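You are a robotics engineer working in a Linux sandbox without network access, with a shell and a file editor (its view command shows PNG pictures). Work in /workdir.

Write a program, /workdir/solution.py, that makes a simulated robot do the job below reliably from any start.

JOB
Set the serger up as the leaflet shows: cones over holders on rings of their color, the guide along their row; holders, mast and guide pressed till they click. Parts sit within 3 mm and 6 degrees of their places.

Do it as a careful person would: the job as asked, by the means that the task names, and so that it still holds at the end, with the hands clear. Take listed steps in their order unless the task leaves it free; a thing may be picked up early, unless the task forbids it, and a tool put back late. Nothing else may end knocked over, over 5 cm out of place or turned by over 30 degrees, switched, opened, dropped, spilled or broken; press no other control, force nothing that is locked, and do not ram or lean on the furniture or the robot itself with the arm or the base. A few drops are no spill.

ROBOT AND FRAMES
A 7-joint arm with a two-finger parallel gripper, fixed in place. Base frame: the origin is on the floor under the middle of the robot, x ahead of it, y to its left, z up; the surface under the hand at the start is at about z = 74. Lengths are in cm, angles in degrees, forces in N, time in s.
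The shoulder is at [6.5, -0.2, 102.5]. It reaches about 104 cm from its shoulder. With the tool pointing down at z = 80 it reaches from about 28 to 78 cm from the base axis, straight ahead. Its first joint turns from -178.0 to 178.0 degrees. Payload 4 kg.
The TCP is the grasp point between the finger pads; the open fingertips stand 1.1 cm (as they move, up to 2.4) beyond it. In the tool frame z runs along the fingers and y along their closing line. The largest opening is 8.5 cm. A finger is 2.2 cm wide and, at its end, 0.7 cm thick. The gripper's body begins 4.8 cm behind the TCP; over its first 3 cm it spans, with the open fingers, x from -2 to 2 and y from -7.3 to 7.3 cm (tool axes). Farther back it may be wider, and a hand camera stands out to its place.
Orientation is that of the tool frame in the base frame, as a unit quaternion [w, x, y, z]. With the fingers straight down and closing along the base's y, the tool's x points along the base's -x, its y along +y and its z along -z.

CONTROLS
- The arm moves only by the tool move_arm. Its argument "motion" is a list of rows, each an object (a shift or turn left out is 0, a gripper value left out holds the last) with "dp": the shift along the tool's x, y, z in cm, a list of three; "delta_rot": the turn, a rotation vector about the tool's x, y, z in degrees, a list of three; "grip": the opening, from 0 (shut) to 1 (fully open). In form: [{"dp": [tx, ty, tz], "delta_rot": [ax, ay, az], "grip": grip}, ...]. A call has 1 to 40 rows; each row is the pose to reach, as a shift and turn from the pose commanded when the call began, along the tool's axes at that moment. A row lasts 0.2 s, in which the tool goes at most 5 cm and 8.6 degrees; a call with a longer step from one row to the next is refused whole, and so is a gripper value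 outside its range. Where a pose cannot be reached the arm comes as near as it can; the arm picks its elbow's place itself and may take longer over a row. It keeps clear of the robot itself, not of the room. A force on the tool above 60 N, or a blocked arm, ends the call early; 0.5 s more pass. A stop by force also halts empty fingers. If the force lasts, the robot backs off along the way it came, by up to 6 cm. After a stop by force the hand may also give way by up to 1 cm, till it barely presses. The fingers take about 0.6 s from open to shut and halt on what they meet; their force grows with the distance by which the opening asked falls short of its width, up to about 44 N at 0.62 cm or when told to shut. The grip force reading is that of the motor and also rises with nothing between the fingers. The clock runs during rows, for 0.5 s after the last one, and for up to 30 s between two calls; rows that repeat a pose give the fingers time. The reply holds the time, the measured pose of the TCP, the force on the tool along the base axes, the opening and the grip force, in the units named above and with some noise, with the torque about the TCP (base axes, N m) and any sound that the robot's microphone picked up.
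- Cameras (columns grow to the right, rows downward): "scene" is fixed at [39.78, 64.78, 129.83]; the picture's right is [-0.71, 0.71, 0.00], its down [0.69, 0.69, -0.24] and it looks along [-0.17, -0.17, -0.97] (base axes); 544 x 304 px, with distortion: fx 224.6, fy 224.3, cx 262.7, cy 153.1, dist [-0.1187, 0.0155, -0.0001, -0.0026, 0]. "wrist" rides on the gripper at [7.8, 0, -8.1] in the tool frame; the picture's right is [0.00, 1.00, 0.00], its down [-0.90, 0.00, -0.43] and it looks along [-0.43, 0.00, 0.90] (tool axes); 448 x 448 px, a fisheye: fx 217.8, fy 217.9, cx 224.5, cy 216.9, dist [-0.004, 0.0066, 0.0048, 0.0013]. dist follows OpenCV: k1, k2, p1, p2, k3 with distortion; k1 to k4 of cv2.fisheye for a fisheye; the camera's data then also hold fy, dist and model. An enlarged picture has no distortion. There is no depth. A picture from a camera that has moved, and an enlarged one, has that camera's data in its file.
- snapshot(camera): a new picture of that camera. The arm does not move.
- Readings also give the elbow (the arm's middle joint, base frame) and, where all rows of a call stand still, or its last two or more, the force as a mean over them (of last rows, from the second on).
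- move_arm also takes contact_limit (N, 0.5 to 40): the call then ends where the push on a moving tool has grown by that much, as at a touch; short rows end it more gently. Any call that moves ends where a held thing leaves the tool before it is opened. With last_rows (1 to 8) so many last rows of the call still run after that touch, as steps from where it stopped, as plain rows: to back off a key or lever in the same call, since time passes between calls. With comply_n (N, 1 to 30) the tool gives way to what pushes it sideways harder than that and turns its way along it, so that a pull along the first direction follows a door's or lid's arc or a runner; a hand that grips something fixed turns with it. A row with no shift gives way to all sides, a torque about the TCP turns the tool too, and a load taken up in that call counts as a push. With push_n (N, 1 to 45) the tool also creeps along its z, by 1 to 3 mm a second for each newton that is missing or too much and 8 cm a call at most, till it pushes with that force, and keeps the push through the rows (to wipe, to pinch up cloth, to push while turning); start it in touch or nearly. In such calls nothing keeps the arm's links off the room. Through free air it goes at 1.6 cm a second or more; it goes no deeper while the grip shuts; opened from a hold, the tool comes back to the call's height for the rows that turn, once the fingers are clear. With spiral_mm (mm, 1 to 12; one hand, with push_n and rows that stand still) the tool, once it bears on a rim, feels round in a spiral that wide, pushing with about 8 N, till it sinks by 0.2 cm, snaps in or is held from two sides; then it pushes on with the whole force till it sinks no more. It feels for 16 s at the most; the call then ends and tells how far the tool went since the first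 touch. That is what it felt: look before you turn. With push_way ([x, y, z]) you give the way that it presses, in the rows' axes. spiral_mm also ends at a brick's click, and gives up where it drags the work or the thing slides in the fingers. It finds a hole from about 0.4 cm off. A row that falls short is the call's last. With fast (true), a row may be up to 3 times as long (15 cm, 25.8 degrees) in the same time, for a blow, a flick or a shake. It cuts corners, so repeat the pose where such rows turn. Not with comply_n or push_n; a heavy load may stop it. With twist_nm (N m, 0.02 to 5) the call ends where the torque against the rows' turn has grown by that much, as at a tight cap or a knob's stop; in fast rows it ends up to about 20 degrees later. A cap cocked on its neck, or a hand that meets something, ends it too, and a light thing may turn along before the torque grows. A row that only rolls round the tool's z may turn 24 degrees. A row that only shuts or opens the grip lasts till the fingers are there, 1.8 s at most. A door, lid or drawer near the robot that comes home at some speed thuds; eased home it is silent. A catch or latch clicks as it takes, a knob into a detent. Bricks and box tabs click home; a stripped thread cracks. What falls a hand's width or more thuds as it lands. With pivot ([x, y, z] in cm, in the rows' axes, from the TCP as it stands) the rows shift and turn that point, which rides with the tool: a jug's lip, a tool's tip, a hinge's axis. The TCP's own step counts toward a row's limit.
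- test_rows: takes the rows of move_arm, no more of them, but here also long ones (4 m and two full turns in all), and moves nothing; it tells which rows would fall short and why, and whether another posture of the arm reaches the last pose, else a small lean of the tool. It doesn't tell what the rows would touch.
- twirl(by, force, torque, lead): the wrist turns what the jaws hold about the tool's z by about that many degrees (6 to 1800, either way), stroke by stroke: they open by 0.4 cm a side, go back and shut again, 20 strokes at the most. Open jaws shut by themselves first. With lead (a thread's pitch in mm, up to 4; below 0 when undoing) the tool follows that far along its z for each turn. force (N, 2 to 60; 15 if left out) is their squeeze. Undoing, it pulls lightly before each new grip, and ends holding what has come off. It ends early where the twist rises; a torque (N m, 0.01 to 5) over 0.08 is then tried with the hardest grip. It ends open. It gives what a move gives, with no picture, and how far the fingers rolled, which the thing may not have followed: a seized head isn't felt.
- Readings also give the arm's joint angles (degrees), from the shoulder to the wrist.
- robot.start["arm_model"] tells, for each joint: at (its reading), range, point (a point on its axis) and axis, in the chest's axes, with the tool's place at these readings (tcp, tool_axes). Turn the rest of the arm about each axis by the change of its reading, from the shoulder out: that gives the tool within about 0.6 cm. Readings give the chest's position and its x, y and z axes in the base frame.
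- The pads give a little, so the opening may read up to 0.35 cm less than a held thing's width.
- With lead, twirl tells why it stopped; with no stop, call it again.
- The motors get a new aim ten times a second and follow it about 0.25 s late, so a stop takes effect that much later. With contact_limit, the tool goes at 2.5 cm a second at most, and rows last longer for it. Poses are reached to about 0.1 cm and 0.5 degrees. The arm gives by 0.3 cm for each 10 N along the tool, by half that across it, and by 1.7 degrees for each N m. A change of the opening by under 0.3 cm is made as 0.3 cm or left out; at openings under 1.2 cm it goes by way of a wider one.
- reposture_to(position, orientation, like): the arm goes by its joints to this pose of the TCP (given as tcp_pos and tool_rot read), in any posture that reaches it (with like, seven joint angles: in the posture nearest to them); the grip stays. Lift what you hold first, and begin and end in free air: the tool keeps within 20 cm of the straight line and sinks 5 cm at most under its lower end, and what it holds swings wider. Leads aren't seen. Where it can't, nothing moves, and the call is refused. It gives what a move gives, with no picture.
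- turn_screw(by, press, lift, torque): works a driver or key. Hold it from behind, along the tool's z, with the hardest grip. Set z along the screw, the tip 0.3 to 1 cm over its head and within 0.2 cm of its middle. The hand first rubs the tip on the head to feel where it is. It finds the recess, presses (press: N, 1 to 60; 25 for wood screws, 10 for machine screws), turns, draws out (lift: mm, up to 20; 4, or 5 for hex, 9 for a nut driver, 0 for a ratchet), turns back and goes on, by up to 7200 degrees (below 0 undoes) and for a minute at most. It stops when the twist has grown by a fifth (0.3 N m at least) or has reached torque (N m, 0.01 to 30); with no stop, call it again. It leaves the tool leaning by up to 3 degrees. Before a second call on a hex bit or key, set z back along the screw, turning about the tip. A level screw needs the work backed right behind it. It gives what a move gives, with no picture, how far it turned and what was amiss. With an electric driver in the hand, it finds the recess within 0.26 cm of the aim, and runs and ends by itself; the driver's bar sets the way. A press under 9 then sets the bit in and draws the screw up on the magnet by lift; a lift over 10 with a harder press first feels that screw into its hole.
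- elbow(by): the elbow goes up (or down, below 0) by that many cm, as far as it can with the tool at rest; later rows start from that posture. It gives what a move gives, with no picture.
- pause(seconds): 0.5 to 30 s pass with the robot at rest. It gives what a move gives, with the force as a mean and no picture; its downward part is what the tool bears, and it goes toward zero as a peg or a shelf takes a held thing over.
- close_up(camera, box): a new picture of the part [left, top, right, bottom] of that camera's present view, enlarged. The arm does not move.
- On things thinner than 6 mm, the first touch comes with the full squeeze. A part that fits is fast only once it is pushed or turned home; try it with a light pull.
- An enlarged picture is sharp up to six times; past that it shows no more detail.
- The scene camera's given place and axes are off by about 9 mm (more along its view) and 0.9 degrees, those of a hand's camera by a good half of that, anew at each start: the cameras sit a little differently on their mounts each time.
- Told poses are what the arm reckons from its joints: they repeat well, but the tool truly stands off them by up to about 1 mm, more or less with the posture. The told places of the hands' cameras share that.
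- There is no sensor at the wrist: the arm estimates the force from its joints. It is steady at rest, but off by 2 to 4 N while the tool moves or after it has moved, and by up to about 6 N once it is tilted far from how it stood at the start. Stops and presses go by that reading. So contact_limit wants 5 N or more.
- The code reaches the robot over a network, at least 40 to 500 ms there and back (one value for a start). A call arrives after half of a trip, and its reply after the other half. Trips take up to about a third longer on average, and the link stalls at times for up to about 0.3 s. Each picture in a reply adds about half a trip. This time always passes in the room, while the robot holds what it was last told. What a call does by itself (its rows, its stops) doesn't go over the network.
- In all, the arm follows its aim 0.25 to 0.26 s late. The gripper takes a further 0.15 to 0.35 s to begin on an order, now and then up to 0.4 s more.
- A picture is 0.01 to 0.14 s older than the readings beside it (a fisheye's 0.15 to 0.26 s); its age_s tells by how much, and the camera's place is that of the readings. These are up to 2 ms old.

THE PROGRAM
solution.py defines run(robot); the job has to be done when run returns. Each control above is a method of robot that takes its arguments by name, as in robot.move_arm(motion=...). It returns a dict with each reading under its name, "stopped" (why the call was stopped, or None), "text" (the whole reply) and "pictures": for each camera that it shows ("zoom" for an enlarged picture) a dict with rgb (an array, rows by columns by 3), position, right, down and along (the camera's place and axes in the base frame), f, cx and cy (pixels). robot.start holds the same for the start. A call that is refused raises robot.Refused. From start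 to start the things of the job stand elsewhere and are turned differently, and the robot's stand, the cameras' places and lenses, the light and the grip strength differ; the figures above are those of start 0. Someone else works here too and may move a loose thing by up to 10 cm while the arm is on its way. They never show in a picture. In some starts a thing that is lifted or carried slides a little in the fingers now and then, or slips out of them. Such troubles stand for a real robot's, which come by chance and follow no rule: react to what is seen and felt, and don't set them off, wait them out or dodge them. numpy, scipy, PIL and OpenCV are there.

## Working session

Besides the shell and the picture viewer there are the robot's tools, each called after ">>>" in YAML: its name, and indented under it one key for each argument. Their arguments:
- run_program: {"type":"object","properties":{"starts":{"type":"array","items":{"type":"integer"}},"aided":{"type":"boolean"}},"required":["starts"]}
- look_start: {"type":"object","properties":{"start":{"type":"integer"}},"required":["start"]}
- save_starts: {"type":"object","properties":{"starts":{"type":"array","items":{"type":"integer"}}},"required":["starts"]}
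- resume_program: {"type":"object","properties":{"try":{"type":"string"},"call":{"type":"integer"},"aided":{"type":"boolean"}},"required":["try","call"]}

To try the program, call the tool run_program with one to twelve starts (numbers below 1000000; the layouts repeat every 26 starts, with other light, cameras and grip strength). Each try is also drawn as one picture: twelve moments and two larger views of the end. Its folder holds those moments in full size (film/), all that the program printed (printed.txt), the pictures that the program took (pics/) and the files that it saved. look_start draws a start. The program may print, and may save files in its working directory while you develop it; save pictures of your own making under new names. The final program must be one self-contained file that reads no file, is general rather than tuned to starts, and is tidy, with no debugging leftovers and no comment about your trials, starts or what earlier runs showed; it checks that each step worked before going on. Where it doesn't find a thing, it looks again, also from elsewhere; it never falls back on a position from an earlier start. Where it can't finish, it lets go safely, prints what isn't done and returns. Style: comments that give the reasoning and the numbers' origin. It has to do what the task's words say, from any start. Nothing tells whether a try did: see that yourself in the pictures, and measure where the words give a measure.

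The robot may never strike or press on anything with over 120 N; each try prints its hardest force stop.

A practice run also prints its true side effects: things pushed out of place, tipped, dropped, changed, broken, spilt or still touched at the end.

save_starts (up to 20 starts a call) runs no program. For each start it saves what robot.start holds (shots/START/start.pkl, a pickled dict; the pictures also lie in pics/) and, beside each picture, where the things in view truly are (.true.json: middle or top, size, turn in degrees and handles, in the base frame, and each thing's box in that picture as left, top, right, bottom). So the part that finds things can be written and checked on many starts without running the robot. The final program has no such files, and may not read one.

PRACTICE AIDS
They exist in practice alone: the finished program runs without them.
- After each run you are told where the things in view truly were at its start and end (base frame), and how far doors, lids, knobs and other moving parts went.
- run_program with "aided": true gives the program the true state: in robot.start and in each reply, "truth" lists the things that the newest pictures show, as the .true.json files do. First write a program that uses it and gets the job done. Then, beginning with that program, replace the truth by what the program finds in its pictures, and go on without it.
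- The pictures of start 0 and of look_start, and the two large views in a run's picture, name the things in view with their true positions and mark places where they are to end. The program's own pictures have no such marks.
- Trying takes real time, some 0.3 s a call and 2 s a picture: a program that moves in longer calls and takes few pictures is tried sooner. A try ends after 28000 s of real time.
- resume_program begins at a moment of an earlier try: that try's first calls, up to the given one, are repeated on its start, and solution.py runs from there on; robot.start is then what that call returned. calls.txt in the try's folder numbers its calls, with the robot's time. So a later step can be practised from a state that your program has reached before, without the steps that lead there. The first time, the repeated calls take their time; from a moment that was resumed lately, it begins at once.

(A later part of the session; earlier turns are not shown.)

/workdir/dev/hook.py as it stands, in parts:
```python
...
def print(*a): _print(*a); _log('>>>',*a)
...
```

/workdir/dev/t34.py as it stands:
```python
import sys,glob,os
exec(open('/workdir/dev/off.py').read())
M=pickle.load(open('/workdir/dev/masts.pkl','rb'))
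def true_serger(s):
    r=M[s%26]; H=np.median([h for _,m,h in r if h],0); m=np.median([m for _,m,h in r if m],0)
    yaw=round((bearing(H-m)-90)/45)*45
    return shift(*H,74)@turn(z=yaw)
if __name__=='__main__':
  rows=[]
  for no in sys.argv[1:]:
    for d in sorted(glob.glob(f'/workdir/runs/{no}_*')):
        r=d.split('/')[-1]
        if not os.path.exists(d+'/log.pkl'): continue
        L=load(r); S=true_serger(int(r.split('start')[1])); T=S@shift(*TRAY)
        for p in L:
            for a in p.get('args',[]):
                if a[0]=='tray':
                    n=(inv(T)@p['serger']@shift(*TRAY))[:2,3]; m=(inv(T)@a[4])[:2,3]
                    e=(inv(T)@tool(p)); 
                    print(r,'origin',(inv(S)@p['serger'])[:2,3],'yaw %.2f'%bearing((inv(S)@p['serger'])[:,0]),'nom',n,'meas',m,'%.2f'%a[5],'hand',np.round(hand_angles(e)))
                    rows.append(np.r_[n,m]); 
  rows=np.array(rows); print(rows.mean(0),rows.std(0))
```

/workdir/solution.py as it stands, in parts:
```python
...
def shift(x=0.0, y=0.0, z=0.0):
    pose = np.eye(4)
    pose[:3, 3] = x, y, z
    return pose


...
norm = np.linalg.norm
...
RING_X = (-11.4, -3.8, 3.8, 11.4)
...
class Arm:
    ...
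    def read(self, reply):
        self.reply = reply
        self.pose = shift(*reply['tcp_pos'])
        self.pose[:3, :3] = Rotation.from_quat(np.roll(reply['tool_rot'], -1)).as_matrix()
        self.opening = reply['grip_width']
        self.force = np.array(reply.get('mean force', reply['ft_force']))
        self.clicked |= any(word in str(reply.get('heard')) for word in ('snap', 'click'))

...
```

>>> run_program:
  starts: [166,167,168,169,170,171,172,173,174,175,176,177]

```text
start 166: the program ran to its end; ended at 903 s after 415 calls; force stops 0; side effects: none; picture: runs/073_start166/film.png
truly, at the start (base frame, cm): serger cone middle [28.7, 56.9, 79.6], turned -38.0 degrees; serger cone middle [15.4, 52.4, 79.6], turned -72.0 degrees; serger cone middle [22.4, 43.9, 79.6], turned 8.0 degrees; serger cone middle [22.9, 63.3, 79.6], turned -42.0 degrees; trim catcher middle [70.7, -2.9, 76.5], turned -33.0 degrees; cone holder middle [46.3, 59.9, 76.0], turned -4.0 degrees; cone holder middle [39.1, 44.3, 76.0], turned -126.0 degrees; cone holder middle [4.7, 60.2, 76.0], turned 170.0 degrees; cone holder middle [19.0, 78.5, 76.0], turned 81.0 degrees; thread mast middle [31.5, 71.0, 87.0], turned -44.0 degrees; thread guide middle [68.3, 16.6, 75.2], turned -119.0 degrees
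truly, at the end (base frame, cm): serger cone middle [38.1, 32.5, 82.8], turned -68.0 degrees; serger cone middle [43.4, 38.0, 82.8], turned -101.0 degrees; serger cone middle [48.8, 43.3, 82.8], turned 23.0 degrees; serger cone middle [54.3, 48.7, 82.8], turned -83.0 degrees; trim catcher middle [59.3, 15.9, 77.5], turned 45.0 degrees; thread mast middle [49.5, 37.2, 89.8], turned 15.0 degrees; thread guide middle [49.5, 37.2, 101.5], turned -135.0 degrees; mast block middle [31.5, 71.0, 75.7], turned -44.0 degrees
blue cone: things are no longer where they were
The serger is set up.

start 167: the program ran to its end; ended at 763 s after 395 calls; force stops 0; side effects: none; picture: runs/073_start167/film.png
truly, at the start (base frame, cm): serger cone middle [19.5, 53.9, 79.6], turned -146.0 degrees; serger cone middle [8.1, 48.8, 79.6], turned -140.0 degrees; serger cone middle [47.0, 54.6, 79.6], turned -128.0 degrees; serger cone middle [12.6, 59.0, 79.6], turned -134.0 degrees; trim catcher middle [56.8, 4.8, 76.5], turned 39.0 degrees; cone holder middle [-3.4, 58.0, 76.0], turned 90.0 degrees; cone holder middle [20.9, 26.8, 76.0], turned -19.0 degrees; cone holder middle [29.6, 47.5, 76.0], turned -128.0 degrees; cone holder middle [36.9, 61.0, 76.0], turned 78.0 degrees; thread mast middle [23.2, 71.4, 87.0], turned -75.0 degrees; thread guide middle [67.3, 24.1, 75.2], turned 119.0 degrees
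truly, at the end (base frame, cm): serger cone middle [23.9, 32.4, 82.8], turned -160.0 degrees; serger cone middle [29.3, 37.8, 82.8], turned -170.0 degrees; serger cone middle [34.7, 43.3, 82.8], turned -98.0 degrees; serger cone middle [40.0, 48.6, 82.8], turned -134.0 degrees; trim catcher middle [45.3, 15.9, 77.5], turned 45.0 degrees; thread mast middle [35.4, 37.2, 89.8], turned 1.0 degrees; thread guide middle [35.4, 37.2, 101.5], turned -135.0 degrees; mast block middle [23.2, 71.3, 75.7], turned -75.0 degrees
The serger is set up.

start 168: the program ran to its end; ended at 714 s after 395 calls; force stops 0; side effects: none; picture: runs/073_start168/film.png
truly, at the start (base frame, cm): serger cone middle [51.8, 43.1, 79.6], turned -104.0 degrees; serger cone middle [39.9, 61.1, 79.6], turned 62.0 degrees; serger cone middle [57.0, 66.8, 79.6], turned -71.0 degrees; serger cone middle [63.8, 34.9, 79.6], turned -174.0 degrees; cone holder middle [39.9, 47.9, 76.0], turned 151.0 degrees; cone holder middle [49.7, 35.1, 76.0], turned -89.0 degrees; cone holder middle [43.5, 27.1, 76.0], turned -158.0 degrees; cone holder middle [77.3, 19.8, 76.0], turned 24.0 degrees; thread mast middle [59.4, 55.2, 87.0], turned -116.0 degrees; thread guide middle [52.8, -20.3, 75.2], turned 148.0 degrees; mast block middle [59.4, 55.2, 75.7], turned -116.0 degrees
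truly, at the end (base frame, cm): serger cone middle [44.9, 21.0, 82.8], turned -119.0 degrees; serger cone middle [52.4, 20.9, 82.8], turned 2.0 degrees; serger cone middle [60.1, 21.1, 82.8], turned -131.0 degrees; serger cone middle [67.7, 21.0, 82.8], turned -159.0 degrees; trim catcher middle [48.3, -5.7, 77.5], turned 0.0 degrees; thread mast middle [56.3, 16.3, 89.8], turned 120.0 degrees; thread guide middle [56.3, 16.3, 101.5], turned -180.0 degrees; mast block middle [59.4, 55.2, 75.7], turned -116.0 degrees
The serger is set up.

start 169: the program ran to its end; ended at 812 s after 431 calls; force stops 0; side effects: none; picture: runs/073_start169/film.png
truly, at the start (base frame, cm): serger cone middle [45.5, 25.9, 79.6], turned 28.0 degrees; serger cone middle [37.0, 49.8, 79.6], turned 18.0 degrees; serger cone middle [62.4, 58.3, 79.6], turned -9.0 degrees; serger cone middle [48.8, 45.2, 79.6], turned -76.0 degrees; trim catcher middle [47.5, -26.4, 76.5], turned -51.0 degrees; cone holder middle [41.0, 35.4, 76.0], turned 105.0 degrees; cone holder middle [32.2, 39.3, 76.0], turned -31.0 degrees; cone holder middle [58.2, 24.9, 76.0], turned -100.0 degrees; cone holder middle [65.6, 30.0, 76.0], turned -93.0 degrees; thread mast middle [64.2, 44.1, 87.0], turned -75.0 degrees; thread guide middle [61.6, -22.8, 75.2], turned 103.0 degrees
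truly, at the end (base frame, cm): serger cone middle [39.9, 16.0, 82.8], turned 40.0 degrees; serger cone middle [47.5, 16.1, 82.8], turned 3.0 degrees; serger cone middle [55.2, 16.0, 82.8], turned -85.0 degrees; serger cone middle [62.8, 16.0, 82.8], turned -76.0 degrees; trim catcher middle [43.4, -10.6, 77.5], turned 180.0 degrees; thread mast middle [51.3, 11.3, 89.8], turned 1.0 degrees; thread guide middle [51.3, 11.3, 101.5], turned -179.0 degrees; mast block middle [64.2, 44.1, 75.7], turned -75.0 degrees
yellow cone: things are no longer where they were
The serger is set up.

start 170: the program ran to its end; ended at 897 s after 464 calls; force stops 0; side effects: none; picture: runs/073_start170/film.png
truly, at the start (base frame, cm): serger cone middle [38.9, -13.6, 79.6], turned -35.0 degrees; serger cone middle [82.2, 11.6, 79.6], turned 23.0 degrees; serger cone middle [65.5, 3.6, 79.6], turned 146.0 degrees; serger cone middle [73.6, -2.9, 79.6], turned -97.0 degrees; trim catcher middle [32.3, -62.9, 76.5], turned 11.0 degrees; cone holder middle [56.8, -5.7, 76.0], turned 167.0 degrees; cone holder middle [56.6, -17.8, 76.0], turned 158.0 degrees; cone holder middle [92.2, -7.7, 76.0], turned 70.0 degrees; cone holder middle [70.1, -27.6, 76.0], turned 30.0 degrees; thread mast middle [76.4, -16.8, 87.0], turned -137.0 degrees; mast block middle [76.4, -16.8, 75.7], turned -137.0 degrees
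truly, at the end (base frame, cm): serger cone middle [46.6, -17.0, 82.8], turned -35.0 degrees; serger cone middle [51.9, -22.3, 82.8], turned -51.0 degrees; serger cone middle [57.3, -27.8, 82.8], turned 145.0 degrees; serger cone middle [62.7, -33.2, 82.8], turned -98.0 degrees; trim catcher middle [30.1, -38.3, 77.5], turned 134.0 degrees; thread mast middle [51.3, -28.3, 89.8], turned -60.0 degrees; thread guide middle [51.3, -28.3, 101.5], turned 135.0 degrees; mast block middle [76.4, -16.8, 75.7], turned -137.0 degrees
holder: things are no longer where they were
The serger is set up.

start 171: the program ran to its end; ended at 873 s after 442 calls; force stops 0; side effects: none; picture: runs/073_start171/film.png
truly, at the start (base frame, cm): serger cone middle [46.4, 37.5, 79.6], turned -87.0 degrees; serger cone middle [38.2, 41.5, 79.6], turned -86.0 degrees; serger cone middle [36.3, 28.3, 79.6], turned -79.0 degrees; serger cone middle [51.6, 52.1, 79.6], turned 39.0 degrees; trim catcher middle [65.9, -27.7, 76.5], turned 73.0 degrees; cone holder middle [70.7, 24.5, 76.0], turned 100.0 degrees; cone holder middle [47.7, 64.1, 76.0], turned 36.0 degrees; cone holder middle [70.7, 15.4, 76.0], turned -123.0 degrees; cone holder middle [47.0, 26.7, 76.0], turned -20.0 degrees; thread mast middle [59.7, 41.3, 87.0], turned -81.0 degrees; thread guide middle [68.3, -11.5, 75.2], turned -169.0 degrees
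truly, at the end (base frame, cm): serger cone middle [40.0, 16.0, 82.8], turned -102.0 degrees; serger cone middle [47.5, 16.0, 82.8], turned -101.0 degrees; serger cone middle [55.2, 15.9, 82.8], turned -79.0 degrees; serger cone middle [62.8, 16.0, 82.8], turned 40.0 degrees; trim catcher middle [43.4, -10.8, 77.5], turned -180.0 degrees; thread mast middle [51.3, 11.3, 89.8], turned -30.0 degrees; thread guide middle [51.3, 11.3, 101.5], turned 0.0 degrees; mast block middle [59.7, 41.3, 75.7], turned -81.0 degrees
The serger is set up.

start 172: the program ran to its end; ended at 656 s after 391 calls; force stops 0; side effects: none; picture: runs/073_start172/film.png
truly, at the start (base frame, cm): serger cone middle [42.3, 29.2, 79.6], turned -177.0 degrees; serger cone middle [37.5, 46.2, 79.6], turned -15.0 degrees; serger cone middle [62.1, 20.6, 79.6], turned -164.0 degrees; serger cone middle [50.7, 43.6, 79.6], turned 156.0 degrees; trim catcher middle [40.0, -42.5, 76.5], turned 40.0 degrees; cone holder middle [56.0, 31.4, 76.0], turned -18.0 degrees; cone holder middle [41.2, 16.2, 76.0], turned -7.0 degrees; cone holder middle [51.3, 12.7, 76.0], turned 56.0 degrees; cone holder middle [63.1, 45.8, 76.0], turned -150.0 degrees; thread mast middle [69.1, 30.5, 87.0], turned -95.0 degrees; mast block middle [69.1, 30.5, 75.7], turned -95.0 degrees
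truly, at the end (base frame, cm): serger cone middle [40.0, 6.1, 82.8], turned 152.0 degrees; serger cone middle [47.6, 6.0, 82.8], turned -75.0 degrees; serger cone middle [55.2, 6.1, 82.8], turned -134.0 degrees; serger cone middle [62.8, 6.0, 82.8], turned 155.0 degrees; trim catcher middle [43.3, -20.8, 77.5], turned 0.0 degrees; thread mast middle [51.3, 1.3, 89.8], turned -30.0 degrees; thread guide middle [51.3, 1.3, 101.5], turned 180.0 degrees
The serger is set up.

start 173: the program ran to its end; ended at 836 s after 421 calls; force stops 0; side effects: none; picture: runs/073_start173/film.png
truly, at the start (base frame, cm): serger cone middle [4.2, 56.8, 79.6], turned -49.0 degrees; serger cone middle [-6.5, 62.0, 79.6], turned -30.0 degrees; serger cone middle [5.5, 44.5, 79.6], turned -157.0 degrees; serger cone middle [-2.7, 49.3, 79.6], turned 141.0 degrees; trim catcher middle [53.6, 11.4, 76.5], turned -37.0 degrees; cone holder middle [10.3, 36.6, 76.0], turned 169.0 degrees; cone holder middle [13.7, 50.6, 76.0], turned -19.0 degrees; cone holder middle [17.2, 60.5, 76.0], turned -17.0 degrees; cone holder middle [25.7, 65.8, 76.0], turned 5.0 degrees; thread mast middle [13.2, 76.5, 87.0], turned -75.0 degrees; thread guide middle [49.0, 23.9, 75.2], turned 31.0 degrees
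truly, at the end (base frame, cm): serger cone middle [16.9, 39.5, 82.8], turned -65.0 degrees; serger cone middle [22.4, 44.9, 82.8], turned -45.0 degrees; serger cone middle [27.7, 50.3, 82.8], turned -157.0 degrees; serger cone middle [33.1, 55.7, 82.8], turned 111.0 degrees; trim catcher middle [38.1, 23.1, 77.5], turned -135.0 degrees; cone holder middle [33.0, 55.6, 79.2], turned -168.0 degrees; thread mast middle [28.3, 44.3, 89.8], turned 164.0 degrees; thread guide middle [28.3, 44.3, 101.5], turned -137.0 degrees; mast block middle [13.2, 76.4, 75.7], turned -75.0 degrees
holder: things are no longer where they were
The serger is set up.

start 174: the program ran to its end; ended at 787 s after 395 calls; force stops 0; side effects: none; picture: runs/073_start174/film.png
truly, at the start (base frame, cm): serger cone middle [17.5, 62.3, 79.6], turned -42.0 degrees; serger cone middle [-3.7, 65.9, 79.6], turned -119.0 degrees; serger cone middle [17.3, 43.1, 79.6], turned 80.0 degrees; serger cone middle [7.9, 74.4, 79.6], turned 156.0 degrees; trim catcher middle [64.3, -2.1, 76.5], turned 155.0 degrees; cone holder middle [6.3, 48.3, 76.0], turned 144.0 degrees; cone holder middle [23.8, 51.1, 76.0], turned 93.0 degrees; cone holder middle [17.2, 28.9, 76.0], turned 50.0 degrees; cone holder middle [36.0, 55.8, 76.0], turned 96.0 degrees; thread mast middle [23.6, 73.6, 87.0], turned -46.0 degrees; thread guide middle [57.5, 19.1, 75.2], turned -132.0 degrees
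truly, at the end (base frame, cm): serger cone middle [23.9, 32.5, 82.8], turned -56.0 degrees; serger cone middle [29.3, 37.9, 82.8], turned -164.0 degrees; serger cone middle [34.7, 43.2, 82.8], turned 95.0 degrees; serger cone middle [40.1, 48.7, 82.8], turned 82.0 degrees; trim catcher middle [45.3, 15.9, 77.5], turned 45.0 degrees; thread mast middle [35.4, 37.2, 89.8], turned -150.0 degrees; thread guide middle [35.4, 37.2, 101.5], turned 45.0 degrees
The serger is set up.

start 175: the program ran to its end; ended at 807 s after 427 calls; force stops 0; side effects: none; picture: runs/073_start175/film.png
truly, at the start (base frame, cm): serger cone middle [74.6, -14.3, 79.6], turned -88.0 degrees; serger cone middle [49.7, -3.0, 79.6], turned -118.0 degrees; serger cone middle [62.7, 2.6, 79.6], turned -99.0 degrees; serger cone middle [74.1, 11.2, 79.6], turned -16.0 degrees; trim catcher middle [20.2, -50.0, 76.5], turned 172.0 degrees; cone holder middle [62.2, 15.2, 76.0], turned 41.0 degrees; cone holder middle [55.3, 9.9, 76.0], turned -74.0 degrees; cone holder middle [72.5, -1.0, 76.0], turned -119.0 degrees; cone holder middle [62.3, -11.4, 76.0], turned 79.0 degrees; thread mast middle [82.8, -6.2, 87.0], turned -123.0 degrees; thread guide middle [45.8, -47.3, 75.2], turned -46.0 degrees
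truly, at the end (base frame, cm): serger cone middle [46.6, -9.9, 82.8], turned -73.0 degrees; serger cone middle [52.0, -15.4, 82.8], turned -118.0 degrees; serger cone middle [57.3, -20.6, 82.8], turned -100.0 degrees; serger cone middle [62.7, -26.1, 82.8], turned -3.0 degrees; trim catcher middle [30.2, -31.1, 77.5], turned 135.0 degrees; thread mast middle [51.3, -21.2, 89.8], turned 120.0 degrees; thread guide middle [51.3, -21.2, 101.5], turned 135.0 degrees; mast block middle [82.8, -6.2, 75.7], turned -123.0 degrees
blue cone: it slipped out of the fingers
The serger is set up.

start 176: the program ran to its end; ended at 778 s after 413 calls; force stops 0; side effects: none; picture: runs/073_start176/film.png
truly, at the start (base frame, cm): serger cone middle [23.2, 65.0, 79.6], turned -15.0 degrees; serger cone middle [21.9, 47.1, 79.6], turned -39.0 degrees; serger cone middle [40.2, 42.2, 79.6], turned -154.0 degrees; serger cone middle [12.9, 51.6, 79.6], turned 39.0 degrees; trim catcher middle [68.5, -7.5, 76.5], turned -111.0 degrees; cone holder middle [38.2, 14.3, 76.0], turned -32.0 degrees; cone holder middle [31.5, 35.6, 76.0], turned -57.0 degrees; cone holder middle [25.0, 28.8, 76.0], turned 15.0 degrees; cone holder middle [45.9, 52.7, 76.0], turned -155.0 degrees; thread mast middle [35.8, 56.8, 87.0], turned -27.0 degrees; mast block middle [35.8, 56.8, 75.7], turned -27.0 degrees
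truly, at the end (base frame, cm): serger cone middle [38.1, 25.4, 82.8], turned -46.0 degrees; serger cone middle [43.6, 30.8, 82.8], turned -69.0 degrees; serger cone middle [48.8, 36.1, 82.8], turned -109.0 degrees; serger cone middle [54.2, 41.5, 82.8], turned 40.0 degrees; trim catcher middle [59.4, 8.9, 77.5], turned -135.0 degrees; thread mast middle [49.5, 30.1, 89.8], turned 45.0 degrees; thread guide middle [49.5, 30.1, 101.5], turned 45.0 degrees; mast block middle [35.8, 56.8, 75.7], turned -27.0 degrees
holder: things are no longer where they were
trim catcher: it slipped out of the fingers
The serger is set up.

start 177: the program ran to its end; ended at 737 s after 398 calls; force stops 0; side effects: none; picture: runs/073_start177/film.png
truly, at the start (base frame, cm): serger cone middle [63.6, -17.9, 79.6], turned -150.0 degrees; serger cone middle [54.4, 4.7, 79.6], turned 9.0 degrees; serger cone middle [41.2, -14.4, 79.6], turned 44.0 degrees; serger cone middle [72.4, -12.1, 79.6], turned -76.0 degrees; trim catcher middle [6.4, -66.1, 76.5], turned 109.0 degrees; cone holder middle [56.8, -45.1, 76.0], turned 151.0 degrees; cone holder middle [27.5, -20.4, 76.0], turned -121.0 degrees; cone holder middle [42.6, -24.7, 76.0], turned -150.0 degrees; cone holder middle [57.3, -28.0, 76.0], turned -135.0 degrees; thread mast middle [69.2, -27.4, 87.0], turned -127.0 degrees; thread guide middle [12.1, -55.9, 75.2], turned 140.0 degrees; mast block middle [69.2, -27.4, 75.7], turned -127.0 degrees
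truly, at the end (base frame, cm): serger cone middle [32.4, -24.0, 82.8], turned 165.0 degrees; serger cone middle [37.8, -29.4, 82.8], turned -36.0 degrees; serger cone middle [43.3, -34.8, 82.8], turned 59.0 degrees; serger cone middle [48.6, -40.1, 82.8], turned -61.0 degrees; trim catcher middle [16.0, -45.3, 77.5], turned 135.0 degrees; cone holder middle [48.6, -40.1, 79.2], turned -86.0 degrees; thread mast middle [37.2, -35.4, 89.8], turned -60.0 degrees; thread guide middle [37.2, -35.4, 101.5], turned 135.0 degrees; mast block middle [69.2, -27.4, 75.7], turned -127.0 degrees
The serger is set up.
```

```bash
cd /workdir; cat dev/ev.py; python dev/ev.py 166 59.3 15.9 167 45.3 15.9 168 48.3 -5.7 169 43.4 -10.6 170 30.1 -38.3 171 43.4 -10.8 172 43.3 -20.8 173 38.1 23.1 174 45.3 15.9 175 30.2 -31.1 176 59.4 8.9 177 16.0 -45.3
```

```text
# ev.py START x y ... : distance (mm) of the catcher's middle from the tray's
import sys
exec(open('/workdir/dev/t34.py').read().split("if __name")[0])
a=list(map(float,sys.argv[1:]))
for s,x,y in zip(a[::3],a[1::3],a[2::3]):
    T=true_serger(int(s))@shift(*TRAY); print(int(s),'%.1f mm'%(10*norm(T[:2,3]-(x,y))),end='; ')
166 1.4 mm; 167 1.0 mm; 168 0.0 mm; 169 1.4 mm; 170 1.0 mm; 171 1.4 mm; 172 1.0 mm; 173 0.8 mm; 174 1.0 mm; 175 0.9 mm; 176 0.1 mm; 177 0.3 mm; 
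```

View /workdir/runs/073_start176/film.png

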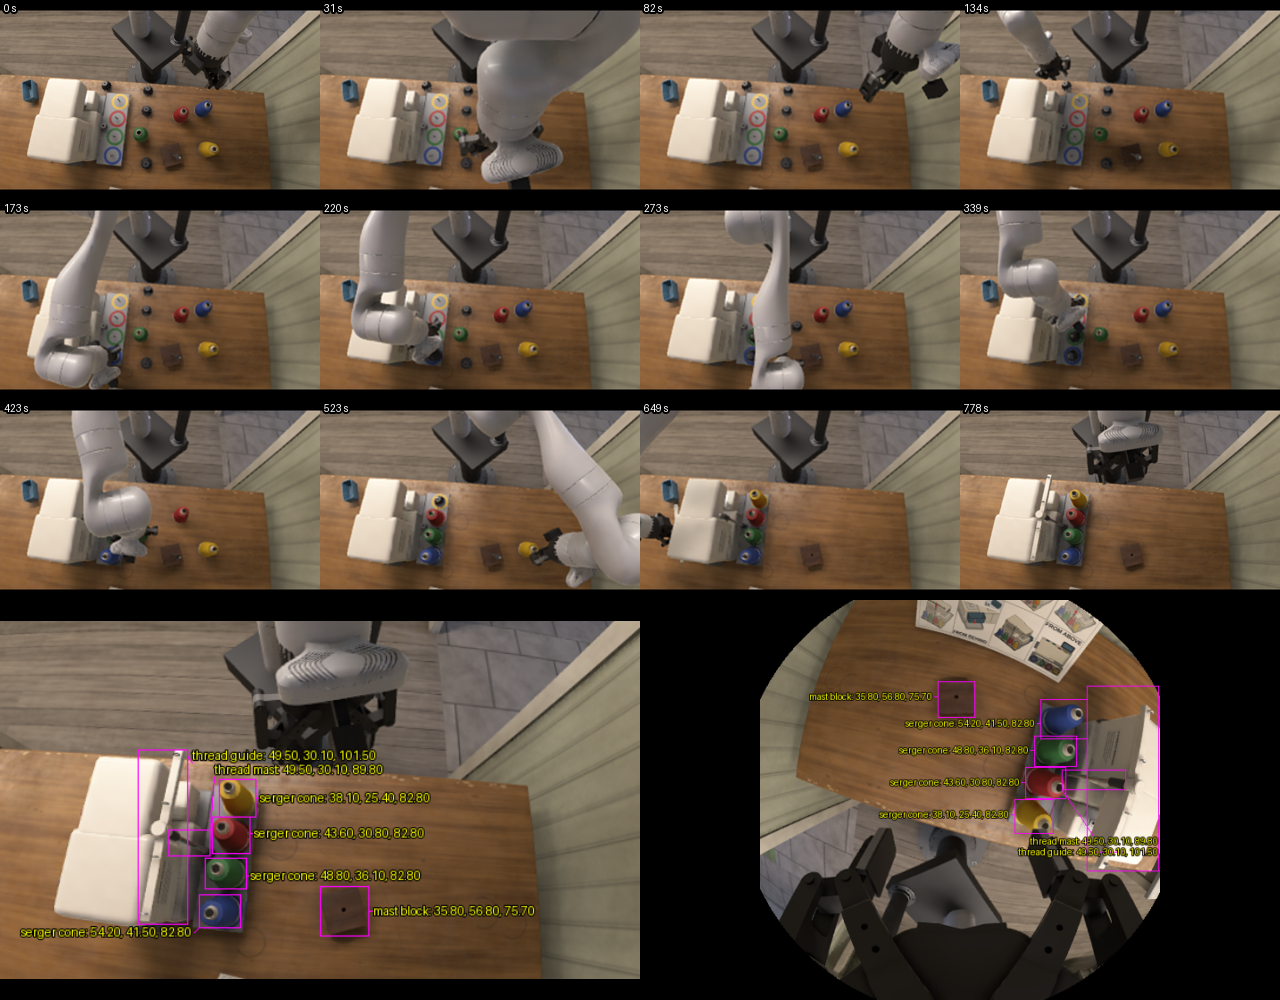

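>>> run_program:
  starts: [178,179,180,181,182,183,184,185,186,187,188,189]

```text
start 178: the program ran to its end; ended at 718 s after 398 calls; force stops 0; side effects: none; picture: runs/074_start178/film.png
truly, at the start (base frame, cm): serger cone middle [49.5, 35.1, 79.6], turned -158.0 degrees; serger cone middle [48.3, 62.9, 79.6], turned 152.0 degrees; serger cone middle [70.0, 29.6, 79.6], turned -44.0 degrees; serger cone middle [37.1, 30.6, 79.6], turned -151.0 degrees; trim catcher middle [69.2, -24.9, 76.5], turned 30.0 degrees; cone holder middle [58.9, 43.0, 76.0], turned -140.0 degrees; cone holder middle [46.7, 47.1, 76.0], turned -71.0 degrees; cone holder middle [58.5, 27.1, 76.0], turned -79.0 degrees; cone holder middle [70.9, 39.8, 76.0], turned 22.0 degrees; thread mast middle [64.3, 53.9, 87.0], turned -85.0 degrees; thread guide middle [60.8, -12.5, 75.2], turned -3.0 degrees
truly, at the end (base frame, cm): serger cone middle [44.9, 21.1, 82.8], turned -173.0 degrees; serger cone middle [52.6, 21.1, 82.8], turned 93.0 degrees; serger cone middle [60.2, 21.2, 82.8], turned -119.0 degrees; serger cone middle [67.6, 21.1, 82.8], turned -166.0 degrees; trim catcher middle [48.3, -5.7, 77.5], turned 1.0 degrees; thread mast middle [56.3, 16.3, 89.8], turned 164.0 degrees; thread guide middle [56.3, 16.3, 101.5], turned -180.0 degrees; mast block middle [64.3, 53.8, 75.7], turned -85.0 degrees
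The serger is set up.

start 179: the program ran to its end; ended at 833 s after 406 calls; force stops 0; side effects: none; picture: runs/074_start179/film.png
truly, at the start (base frame, cm): serger cone middle [35.8, 40.2, 79.6], turned -111.0 degrees; serger cone middle [50.0, 33.5, 79.6], turned -125.0 degrees; serger cone middle [38.4, 9.8, 79.6], turned 15.0 degrees; serger cone middle [48.1, 19.5, 79.6], turned 166.0 degrees; trim catcher middle [54.4, -51.8, 76.5], turned 147.0 degrees; cone holder middle [47.3, 8.4, 76.0], turned -180.0 degrees; cone holder middle [69.6, -1.4, 76.0], turned 29.0 degrees; cone holder middle [54.5, 4.5, 76.0], turned -74.0 degrees; cone holder middle [58.9, 14.3, 76.0], turned 90.0 degrees; thread mast middle [69.3, 15.1, 87.0], turned -105.0 degrees; thread guide middle [43.3, -48.5, 75.2], turned 91.0 degrees; mast block middle [69.3, 15.1, 75.7], turned -105.0 degrees
truly, at the end (base frame, cm): serger cone middle [40.0, -4.0, 82.8], turned 174.0 degrees; serger cone middle [47.5, -4.0, 82.8], turned -155.0 degrees; serger cone middle [55.3, -4.0, 82.8], turned 45.0 degrees; serger cone middle [62.8, -4.0, 82.8], turned -179.0 degrees; trim catcher middle [43.4, -30.7, 77.5], turned 180.0 degrees; thread mast middle [51.3, -8.7, 89.8], turned -30.0 degrees; thread guide middle [51.3, -8.7, 101.5], turned 180.0 degrees; mast block middle [69.3, 15.1, 75.7], turned -105.0 degrees
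The serger is set up.

start 180: the program ran to its end; ended at 684 s after 372 calls; force stops 0; side effects: none; picture: runs/074_start180/film.png
truly, at the start (base frame, cm): serger cone middle [58.1, 8.8, 79.6], turned -144.0 degrees; serger cone middle [68.3, 12.8, 79.6], turned -4.0 degrees; serger cone middle [82.0, -2.9, 79.6], turned -140.0 degrees; serger cone middle [77.3, 6.6, 79.6], turned -7.0 degrees; trim catcher middle [24.6, -58.0, 76.5], turned -150.0 degrees; cone holder middle [54.2, 0.4, 76.0], turned -173.0 degrees; cone holder middle [42.1, -4.8, 76.0], turned 107.0 degrees; cone holder middle [62.7, -6.4, 76.0], turned -88.0 degrees; cone holder middle [75.1, -20.9, 76.0], turned -4.0 degrees; thread mast middle [88.5, -10.5, 87.0], turned -133.0 degrees; thread guide middle [35.5, -50.2, 75.2], turned -68.0 degrees
truly, at the end (base frame, cm): serger cone middle [46.6, -9.8, 82.8], turned -174.0 degrees; serger cone middle [52.1, -15.3, 82.8], turned -19.0 degrees; serger cone middle [57.4, -20.5, 82.8], turned 146.0 degrees; serger cone middle [62.7, -26.0, 82.8], turned -81.0 degrees; trim catcher middle [30.1, -31.2, 77.5], turned 135.0 degrees; thread mast middle [51.3, -21.2, 89.8], turned 121.0 degrees; thread guide middle [51.3, -21.2, 101.5], turned -44.0 degrees
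The serger is set up.

start 181: the program ran to its end; ended at 688 s after 391 calls; force stops 0; side effects: none; picture: runs/074_start181/film.png
truly, at the start (base frame, cm): serger cone middle [36.4, 40.5, 79.6], turned 64.0 degrees; serger cone middle [56.5, 47.7, 79.6], turned -56.0 degrees; serger cone middle [56.7, 25.5, 79.6], turned 177.0 degrees; serger cone middle [41.4, 24.8, 79.6], turned 68.0 degrees; trim catcher middle [57.9, -38.9, 76.5], turned -115.0 degrees; cone holder middle [46.5, 34.3, 76.0], turned -41.0 degrees; cone holder middle [50.9, 15.1, 76.0], turned -47.0 degrees; cone holder middle [33.8, 6.9, 76.0], turned 76.0 degrees; thread mast middle [68.1, 35.4, 87.0], turned -72.0 degrees; thread guide middle [48.7, -27.6, 75.2], turned 14.0 degrees
truly, at the end (base frame, cm): serger cone middle [40.0, 6.0, 82.8], turned 19.0 degrees; serger cone middle [47.5, 5.9, 82.8], turned -102.0 degrees; serger cone middle [55.2, 5.9, 82.8], turned -169.0 degrees; serger cone middle [62.8, 6.0, 82.8], turned 82.0 degrees; trim catcher middle [43.3, -20.7, 77.5], turned 0.0 degrees; thread mast middle [51.3, 1.3, 89.8], turned 0.0 degrees; thread guide middle [51.3, 1.3, 101.5], turned 0.0 degrees
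The serger is set up.

start 182: the program ran to its end; ended at 727 s after 417 calls; force stops 0; side effects: none; picture: runs/074_start182/film.png
truly, at the start (base frame, cm): serger cone middle [9.2, 78.3, 79.6], turned 28.0 degrees; serger cone middle [10.4, 64.3, 79.6], turned -37.0 degrees; serger cone middle [11.0, 46.4, 79.6], turned 48.0 degrees; serger cone middle [17.5, 55.6, 79.6], turned 43.0 degrees; trim catcher middle [65.6, 27.8, 76.5], turned 20.0 degrees; cone holder middle [-1.7, 66.0, 76.0], turned 37.0 degrees; cone holder middle [21.8, 45.1, 76.0], turned -30.0 degrees; cone holder middle [52.5, 58.2, 76.0], turned -32.0 degrees; cone holder middle [30.1, 53.3, 76.0], turned -51.0 degrees; thread mast middle [24.8, 69.8, 87.0], turned -48.0 degrees; thread guide middle [69.1, 8.8, 75.2], turned 33.0 degrees; mast block middle [24.8, 69.8, 75.7], turned -48.0 degrees
truly, at the end (base frame, cm): serger cone middle [27.5, 36.1, 82.8], turned -32.0 degrees; serger cone middle [32.9, 41.3, 82.8], turned -67.0 degrees; serger cone middle [38.3, 46.8, 82.8], turned 48.0 degrees; serger cone middle [43.7, 52.1, 82.8], turned 42.0 degrees; trim catcher middle [48.8, 19.6, 77.5], turned 45.0 degrees; thread mast middle [38.9, 40.7, 89.8], turned -151.0 degrees; thread guide middle [38.9, 40.7, 101.5], turned -135.0 degrees; mast block middle [24.9, 69.8, 75.7], turned -48.0 degrees
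The serger is set up.

start 183: the program ran to its end; ended at 735 s after 439 calls; force stops 0; side effects: none; picture: runs/074_start183/film.png
truly, at the start (base frame, cm): serger cone middle [40.2, 24.3, 79.6], turned -55.0 degrees; serger cone middle [67.7, 36.5, 79.6], turned 62.0 degrees; serger cone middle [42.0, 43.1, 79.6], turned 38.0 degrees; serger cone middle [54.4, 36.4, 79.6], turned -39.0 degrees; trim catcher middle [53.2, -51.1, 76.5], turned 37.0 degrees; cone holder middle [46.1, 9.8, 76.0], turned 124.0 degrees; cone holder middle [51.5, 20.1, 76.0], turned -15.0 degrees; cone holder middle [61.0, 11.2, 76.0], turned 38.0 degrees; cone holder middle [71.3, 9.5, 76.0], turned -147.0 degrees; thread mast middle [63.1, 24.5, 87.0], turned -95.0 degrees; thread guide middle [50.3, -34.9, 75.2], turned 0.0 degrees
truly, at the end (base frame, cm): serger cone middle [44.9, 0.9, 82.8], turned -114.0 degrees; serger cone middle [52.6, 1.0, 82.8], turned 33.0 degrees; serger cone middle [60.1, 1.0, 82.8], turned 10.0 degrees; serger cone middle [67.8, 1.0, 82.8], turned -24.0 degrees; trim catcher middle [48.4, -25.6, 77.5], turned 180.0 degrees; thread mast middle [56.3, -3.7, 89.8], turned -31.0 degrees; thread guide middle [56.3, -3.7, 101.5], turned -1.0 degrees; mast block middle [63.1, 24.5, 75.7], turned -95.0 degrees
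green cone: it slipped out of the fingers
yellow cone: it slipped out of the fingers
The serger is set up.

start 184: the program ran to its end; ended at 844 s after 409 calls; force stops 0; side effects: none; picture: runs/074_start184/film.png
truly, at the start (base frame, cm): serger cone middle [91.6, 5.5, 79.6], turned 178.0 degrees; serger cone middle [70.9, 14.0, 79.6], turned 119.0 degrees; serger cone middle [57.8, 1.4, 79.6], turned -35.0 degrees; serger cone middle [79.7, 8.7, 79.6], turned -149.0 degrees; trim catcher middle [39.1, -53.5, 76.5], turned -152.0 degrees; cone holder middle [53.3, -7.8, 76.0], turned 77.0 degrees; cone holder middle [58.0, 13.4, 76.0], turned 146.0 degrees; cone holder middle [62.4, -13.6, 76.0], turned 91.0 degrees; cone holder middle [78.2, -8.7, 76.0], turned 119.0 degrees; thread mast middle [73.8, -0.2, 87.0], turned -136.0 degrees; thread guide middle [45.0, -45.3, 75.2], turned 142.0 degrees
truly, at the end (base frame, cm): serger cone middle [46.7, -9.9, 82.8], turned 133.0 degrees; serger cone middle [52.0, -15.2, 82.8], turned 72.0 degrees; serger cone middle [57.3, -20.6, 82.8], turned -35.0 degrees; serger cone middle [62.7, -26.1, 82.8], turned 136.0 degrees; trim catcher middle [30.1, -31.1, 77.5], turned 135.0 degrees; thread mast middle [51.3, -21.2, 89.8], turned -90.0 degrees; thread guide middle [51.3, -21.2, 101.5], turned 135.0 degrees; mast block middle [73.8, -0.3, 75.7], turned -136.0 degrees
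red cone: it slipped out of the fingers
The serger is set up.

start 185: the program ran to its end; ended at 788 s after 407 calls; force stops 0; side effects: none; picture: runs/074_start185/film.png
truly, at the start (base frame, cm): serger cone middle [11.8, 41.6, 79.6], turned -103.0 degrees; serger cone middle [6.1, 78.9, 79.6], turned 1.0 degrees; serger cone middle [26.4, 62.2, 79.6], turned 120.0 degrees; serger cone middle [0.1, 69.7, 79.6], turned 33.0 degrees; trim catcher middle [70.3, 19.2, 76.5], turned -90.0 degrees; cone holder middle [6.1, 56.0, 76.0], turned -24.0 degrees; cone holder middle [0.5, 50.2, 76.0], turned 27.0 degrees; cone holder middle [-10.8, 68.6, 76.0], turned 121.0 degrees; cone holder middle [17.4, 52.1, 76.0], turned -33.0 degrees; thread mast middle [15.0, 69.5, 87.0], turned -35.0 degrees; thread guide middle [54.1, 21.2, 75.2], turned -137.0 degrees; mast block middle [15.0, 69.5, 75.7], turned -35.0 degrees
truly, at the end (base frame, cm): serger cone middle [20.4, 36.1, 82.8], turned -103.0 degrees; serger cone middle [25.8, 41.5, 82.8], turned -44.0 degrees; serger cone middle [31.1, 46.7, 82.8], turned 135.0 degrees; serger cone middle [36.6, 52.2, 82.8], turned -42.0 degrees; trim catcher middle [41.8, 19.4, 77.5], turned 45.0 degrees; thread mast middle [31.8, 40.7, 89.8], turned 14.0 degrees; thread guide middle [31.8, 40.7, 101.5], turned -136.0 degrees; mast block middle [15.0, 69.5, 75.7], turned -35.0 degrees
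The serger is set up.

start 186: the program ran to its end; ended at 834 s after 466 calls; force stops 0; side effects: none; picture: runs/074_start186/film.png
truly, at the start (base frame, cm): serger cone middle [48.6, 46.4, 79.6], turned 168.0 degrees; serger cone middle [36.1, 51.3, 79.6], turned 159.0 degrees; serger cone middle [35.7, 40.9, 79.6], turned 62.0 degrees; serger cone middle [64.5, 52.9, 79.6], turned 177.0 degrees; trim catcher middle [46.4, -22.1, 76.5], turned 130.0 degrees; cone holder middle [51.5, 25.5, 76.0], turned 139.0 degrees; cone holder middle [38.4, 24.3, 76.0], turned -15.0 degrees; cone holder middle [53.6, 37.1, 76.0], turned -96.0 degrees; cone holder middle [66.6, 30.0, 76.0], turned -108.0 degrees; thread mast middle [64.1, 41.7, 87.0], turned -96.0 degrees; thread guide middle [62.5, -22.2, 75.2], turned 112.0 degrees
truly, at the end (base frame, cm): serger cone middle [39.9, 15.9, 82.8], turned 152.0 degrees; serger cone middle [47.5, 16.0, 82.8], turned 174.0 degrees; serger cone middle [55.2, 16.0, 82.8], turned 15.0 degrees; serger cone middle [62.7, 16.0, 82.8], turned 102.0 degrees; trim catcher middle [43.3, -10.7, 77.5], turned 0.0 degrees; thread mast middle [51.3, 11.3, 89.8], turned -30.0 degrees; thread guide middle [51.3, 11.3, 101.5], turned -180.0 degrees; mast block middle [64.1, 41.7, 75.7], turned -96.0 degrees
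holder: it slipped out of the fingers
green cone: it slipped out of the fingers
red cone: it slipped out of the fingers
green cone: things are no longer where they were
The serger is set up.

start 187: the program ran to its end; ended at 814 s after 428 calls; force stops 0; side effects: none; picture: runs/074_start187/film.png
truly, at the start (base frame, cm): serger cone middle [43.6, 45.7, 79.6], turned -133.0 degrees; serger cone middle [52.9, 34.1, 79.6], turned -110.0 degrees; serger cone middle [32.7, 43.9, 79.6], turned 130.0 degrees; serger cone middle [63.7, 58.3, 79.6], turned 103.0 degrees; trim catcher middle [47.6, -24.3, 76.5], turned -144.0 degrees; cone holder middle [43.3, 35.8, 76.0], turned 160.0 degrees; cone holder middle [30.1, 16.4, 76.0], turned -26.0 degrees; cone holder middle [52.3, 60.7, 76.0], turned 129.0 degrees; cone holder middle [67.8, 39.9, 76.0], turned 42.0 degrees; thread mast middle [58.2, 46.4, 87.0], turned -81.0 degrees; thread guide middle [53.7, -13.6, 75.2], turned 2.0 degrees
truly, at the end (base frame, cm): serger cone middle [39.9, 21.0, 82.8], turned -148.0 degrees; serger cone middle [47.5, 21.0, 82.8], turned -96.0 degrees; serger cone middle [55.1, 21.0, 82.8], turned 116.0 degrees; serger cone middle [62.7, 21.1, 82.8], turned 58.0 degrees; trim catcher middle [43.3, -5.7, 77.5], turned -180.0 degrees; thread mast middle [51.3, 16.3, 89.8], turned -30.0 degrees; thread guide middle [51.3, 16.3, 101.5], turned -179.0 degrees; mast block middle [58.2, 46.4, 75.7], turned -81.0 degrees
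holder: things are no longer where they were
The serger is set up.

start 188: the program ran to its end; ended at 753 s after 410 calls; force stops 0; side effects: none; picture: runs/074_start188/film.png
truly, at the start (base frame, cm): serger cone middle [42.4, 58.8, 79.6], turned 34.0 degrees; serger cone middle [42.4, 26.6, 79.6], turned 116.0 degrees; serger cone middle [66.6, 45.1, 79.6], turned 15.0 degrees; serger cone middle [42.8, 48.5, 79.6], turned 131.0 degrees; trim catcher middle [40.0, -32.1, 76.5], turned 33.0 degrees; cone holder middle [54.7, 23.2, 76.0], turned -121.0 degrees; cone holder middle [32.8, 40.2, 76.0], turned -151.0 degrees; cone holder middle [66.8, 26.0, 76.0], turned -98.0 degrees; cone holder middle [63.7, 36.3, 76.0], turned 170.0 degrees; thread mast middle [51.4, 37.0, 87.0], turned -90.0 degrees; mast block middle [51.4, 37.0, 75.7], turned -90.0 degrees
truly, at the end (base frame, cm): serger cone middle [40.0, 16.1, 82.8], turned 4.0 degrees; serger cone middle [47.6, 16.2, 82.8], turned 101.0 degrees; serger cone middle [55.2, 16.0, 82.8], turned -29.0 degrees; serger cone middle [62.7, 16.1, 82.8], turned 102.0 degrees; trim catcher middle [43.3, -10.7, 77.5], turned 0.0 degrees; thread mast middle [51.3, 11.3, 89.8], turned -45.0 degrees; thread guide middle [51.3, 11.3, 101.5], turned 179.0 degrees; mast block middle [51.4, 37.0, 75.7], turned -90.0 degrees
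holder: things are no longer where they were
The serger is set up.

start 189: the program ran to its end; ended at 851 s after 406 calls; force stops 0; side effects: none; picture: runs/074_start189/film.png
truly, at the start (base frame, cm): serger cone middle [58.0, 53.4, 79.6], turned -15.0 degrees; serger cone middle [34.2, 44.9, 79.6], turned -23.0 degrees; serger cone middle [48.1, 43.3, 79.6], turned 94.0 degrees; serger cone middle [40.9, 35.0, 79.6], turned 2.0 degrees; trim catcher middle [38.8, -32.2, 76.5], turned -129.0 degrees; cone holder middle [33.9, 23.7, 76.0], turned 129.0 degrees; cone holder middle [47.4, 26.6, 76.0], turned 9.0 degrees; cone holder middle [51.0, 18.1, 76.0], turned 3.0 degrees; cone holder middle [60.3, 19.4, 76.0], turned 37.0 degrees; thread mast middle [57.9, 32.2, 87.0], turned -67.0 degrees; thread guide middle [49.6, -21.5, 75.2], turned 12.0 degrees; mast block middle [57.9, 32.2, 75.7], turned -67.0 degrees
truly, at the end (base frame, cm): serger cone middle [40.0, 11.1, 82.8], turned -60.0 degrees; serger cone middle [47.6, 11.0, 82.8], turned -68.0 degrees; serger cone middle [55.2, 11.1, 82.8], turned 94.0 degrees; serger cone middle [62.7, 11.1, 82.8], turned 2.0 degrees; trim catcher middle [43.4, -15.7, 77.5], turned -180.0 degrees; thread mast middle [51.3, 6.3, 89.8], turned -15.0 degrees; thread guide middle [51.3, 6.3, 101.5], turned 0.0 degrees; mast block middle [57.9, 32.2, 75.7], turned -67.0 degrees
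The serger is set up.
```

>>> run_program:
  starts: [190,191]

```text
start 190: the program ran to its end; ended at 917 s after 413 calls; force stops 0; side effects: none; picture: runs/075_start190/film.png
truly, at the start (base frame, cm): serger cone middle [62.7, -1.6, 79.6], turned -129.0 degrees; serger cone middle [86.6, -6.1, 79.6], turned -140.0 degrees; serger cone middle [65.2, -18.7, 79.6], turned -168.0 degrees; serger cone middle [77.6, 3.4, 79.6], turned -34.0 degrees; trim catcher middle [25.0, -59.2, 76.5], turned 39.0 degrees; cone holder middle [71.0, 12.2, 76.0], turned 2.0 degrees; cone holder middle [55.2, -10.5, 76.0], turned -140.0 degrees; cone holder middle [70.2, -27.1, 76.0], turned -67.0 degrees; cone holder middle [72.1, -6.8, 76.0], turned -41.0 degrees; thread mast middle [82.7, -15.1, 87.0], turned -133.0 degrees; thread guide middle [31.0, -50.2, 75.2], turned 142.0 degrees
truly, at the end (base frame, cm): serger cone middle [46.6, -16.9, 82.8], turned -145.0 degrees; serger cone middle [52.1, -22.3, 82.8], turned -170.0 degrees; serger cone middle [57.3, -27.7, 82.8], turned -152.0 degrees; serger cone middle [62.7, -33.1, 82.8], turned -109.0 degrees; trim catcher middle [30.2, -38.2, 77.5], turned -45.0 degrees; thread mast middle [51.3, -28.3, 89.8], turned 120.0 degrees; thread guide middle [51.3, -28.3, 101.5], turned 136.0 degrees; mast block middle [82.7, -15.1, 75.7], turned -133.0 degrees
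guide: things are no longer where they were
The serger is set up.

start 191: the program ran to its end; ended at 957 s after 430 calls; force stops 0; side effects: none; picture: runs/075_start191/film.png
truly, at the start (base frame, cm): serger cone middle [61.6, 58.9, 79.6], turned 109.0 degrees; serger cone middle [52.4, 33.9, 79.6], turned -90.0 degrees; serger cone middle [48.3, 45.7, 79.6], turned -61.0 degrees; serger cone middle [45.9, 56.0, 79.6], turned 109.0 degrees; trim catcher middle [56.3, -34.5, 76.5], turned -66.0 degrees; cone holder middle [37.5, 27.0, 76.0], turned 48.0 degrees; cone holder middle [71.0, 26.0, 76.0], turned -106.0 degrees; cone holder middle [46.9, 23.0, 76.0], turned -2.0 degrees; cone holder middle [60.7, 29.1, 76.0], turned 95.0 degrees; thread mast middle [59.9, 44.3, 87.0], turned -53.0 degrees; thread guide middle [60.8, -17.6, 75.2], turned 3.0 degrees
truly, at the end (base frame, cm): serger cone middle [39.9, 15.9, 82.8], turned 66.0 degrees; serger cone middle [47.6, 16.0, 82.8], turned -105.0 degrees; serger cone middle [55.2, 15.9, 82.8], turned -62.0 degrees; serger cone middle [62.8, 16.0, 82.8], turned 93.0 degrees; trim catcher middle [43.3, -10.8, 77.5], turned 180.0 degrees; thread mast middle [51.3, 11.3, 89.8], turned 0.0 degrees; thread guide middle [51.3, 11.3, 101.5], turned -180.0 degrees; mast block middle [59.9, 44.3, 75.7], turned -53.0 degrees
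The serger is set up.
```

```bash
cd /workdir; python dev/ev.py 178 48.3 -5.7 179 43.4 -30.7 180 30.1 -31.2 181 43.3 -20.7 182 48.8 19.6 183 48.4 -25.6 184 30.1 -31.1 185 41.8 19.4 186 43.3 -10.7 187 43.3 -5.7 188 43.3 -10.7 189 43.4 -15.7 190 30.2 -38.2 191 43.3 -10.8; echo
cat > dev/ev2.py <<'E'
exec(open('/workdir/dev/t34.py').read().split("if __name")[0])
C={166:[38.1,32.5,43.4,38.0,48.8,43.3,54.3,48.7],167:[23.9,32.4,29.3,37.8,34.7,43.3,40.0,48.6],168:[44.9,21.0,52.4,20.9,60.1,21.1,67.7,21.0],169:[39.9,16.0,47.5,16.1,55.2,16.0,62.8,16.0],170:[46.6,-17.0,51.9,-22.3,57.3,-27.8,62.7,-33.2],171:[40,16,47.5,16,55.2,15.9,62.8,16],172:[40,6.1,47.6,6,55.2,6.1,62.8,6],173:[16.9,39.5,22.4,44.9,27.7,50.3,33.1,55.7],174:[23.9,32.5,29.3,37.9,34.7,43.2,40.1,48.7],175:[46.6,-9.9,52,-15.4,57.3,-20.6,62.7,-26.1],176:[38.1,25.4,43.6,30.8,48.8,36.1,54.2,41.5],177:[32.4,-24,37.8,-29.4,43.3,-34.8,48.6,-40.1],178:[44.9,21.1,52.6,21.1,60.2,21.2,67.6,21.1],179:[40,-4,47.5,-4,55.3,-4,62.8,-4],180:[46.6,-9.8,52.1,-15.3,57.4,-20.5,62.7,-26],181:[40,6,47.5,5.9,55.2,5.9,62.8,6],182:[27.5,36.1,32.9,41.3,38.3,46.8,43.7,52.1],183:[44.9,.9,52.6,1,60.1,1,67.8,1],184:[46.7,-9.9,52,-15.2,57.3,-20.6,62.7,-26.1],185:[20.4,36.1,25.8,41.5,31.1,46.7,36.6,52.2],186:[39.9,15.9,47.5,16,55.2,16,62.7,16],187:[39.9,21,47.5,21,55.1,21,62.7,21.1],188:[40,16.1,47.6,16.2,55.2,16,62.7,16.1],189:[40,11.1,47.6,11,55.2,11.1,62.7,11.1],190:[46.6,-16.9,52.1,-22.3,57.3,-27.7,62.7,-33.1],191:[39.9,15.9,47.6,16,55.2,15.9,62.8,16]}
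for s,c in C.items():
    T=true_serger(s); print(s,'%.1f'%max(10*norm((T@shift(x))[:2,3]-p) for x,p in zip(RING_X,np.reshape(c,(4,2)))),end='; ')
E
python dev/ev2.py; echo; cmp solution.py dev/final_v6.py && echo same; cat runs/07[345]_*/printed.txt | sort | uniq -c; grep -l slipped runs/07[345]_*/printed.txt; grep -niE "start [0-9]|trial|earlier run|debug" solution.py; grep -n "print(" solution.py
```

```text
178 0.0 mm; 179 1.0 mm; 180 0.8 mm; 181 0.0 mm; 182 0.9 mm; 183 1.4 mm; 184 0.3 mm; 185 1.4 mm; 186 0.0 mm; 187 0.0 mm; 188 0.0 mm; 189 1.0 mm; 190 0.9 mm; 191 1.0 mm; 
166 1.8; 167 1.0; 168 1.4; 169 1.0; 170 1.6; 171 1.4; 172 1.4; 173 1.4; 174 1.1; 175 1.9; 176 1.1; 177 1.0; 178 2.2; 179 2.0; 180 1.6; 181 1.4; 182 1.1; 183 1.0; 184 1.4; 185 1.4; 186 1.0; 187 1.0; 188 2.2; 189 1.4; 190 1.4; 191 1.4; 
same
     26 The serger is set up.
      1 blue cone: it slipped out of the fingers
      1 blue cone: things are no longer where they were
      2 green cone: it slipped out of the fingers
      1 green cone: things are no longer where they were
      1 guide: things are no longer where they were
      1 holder: it slipped out of the fingers
      5 holder: things are no longer where they were
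      2 red cone: it slipped out of the fingers
      1 trim catcher: it slipped out of the fingers
      1 yellow cone: it slipped out of the fingers
      1 yellow cone: things are no longer where they were
runs/073_start175/printed.txt
runs/073_start176/printed.txt
runs/074_start183/printed.txt
runs/074_start184/printed.txt
runs/074_start186/printed.txt
1507:                print(f'{part}: {setback}')
1529:        print(f'Stopped: {reason}.')
1531:    print('Not in place: ' + ', '.join(missing) if missing else 'The serger is set up.')
```

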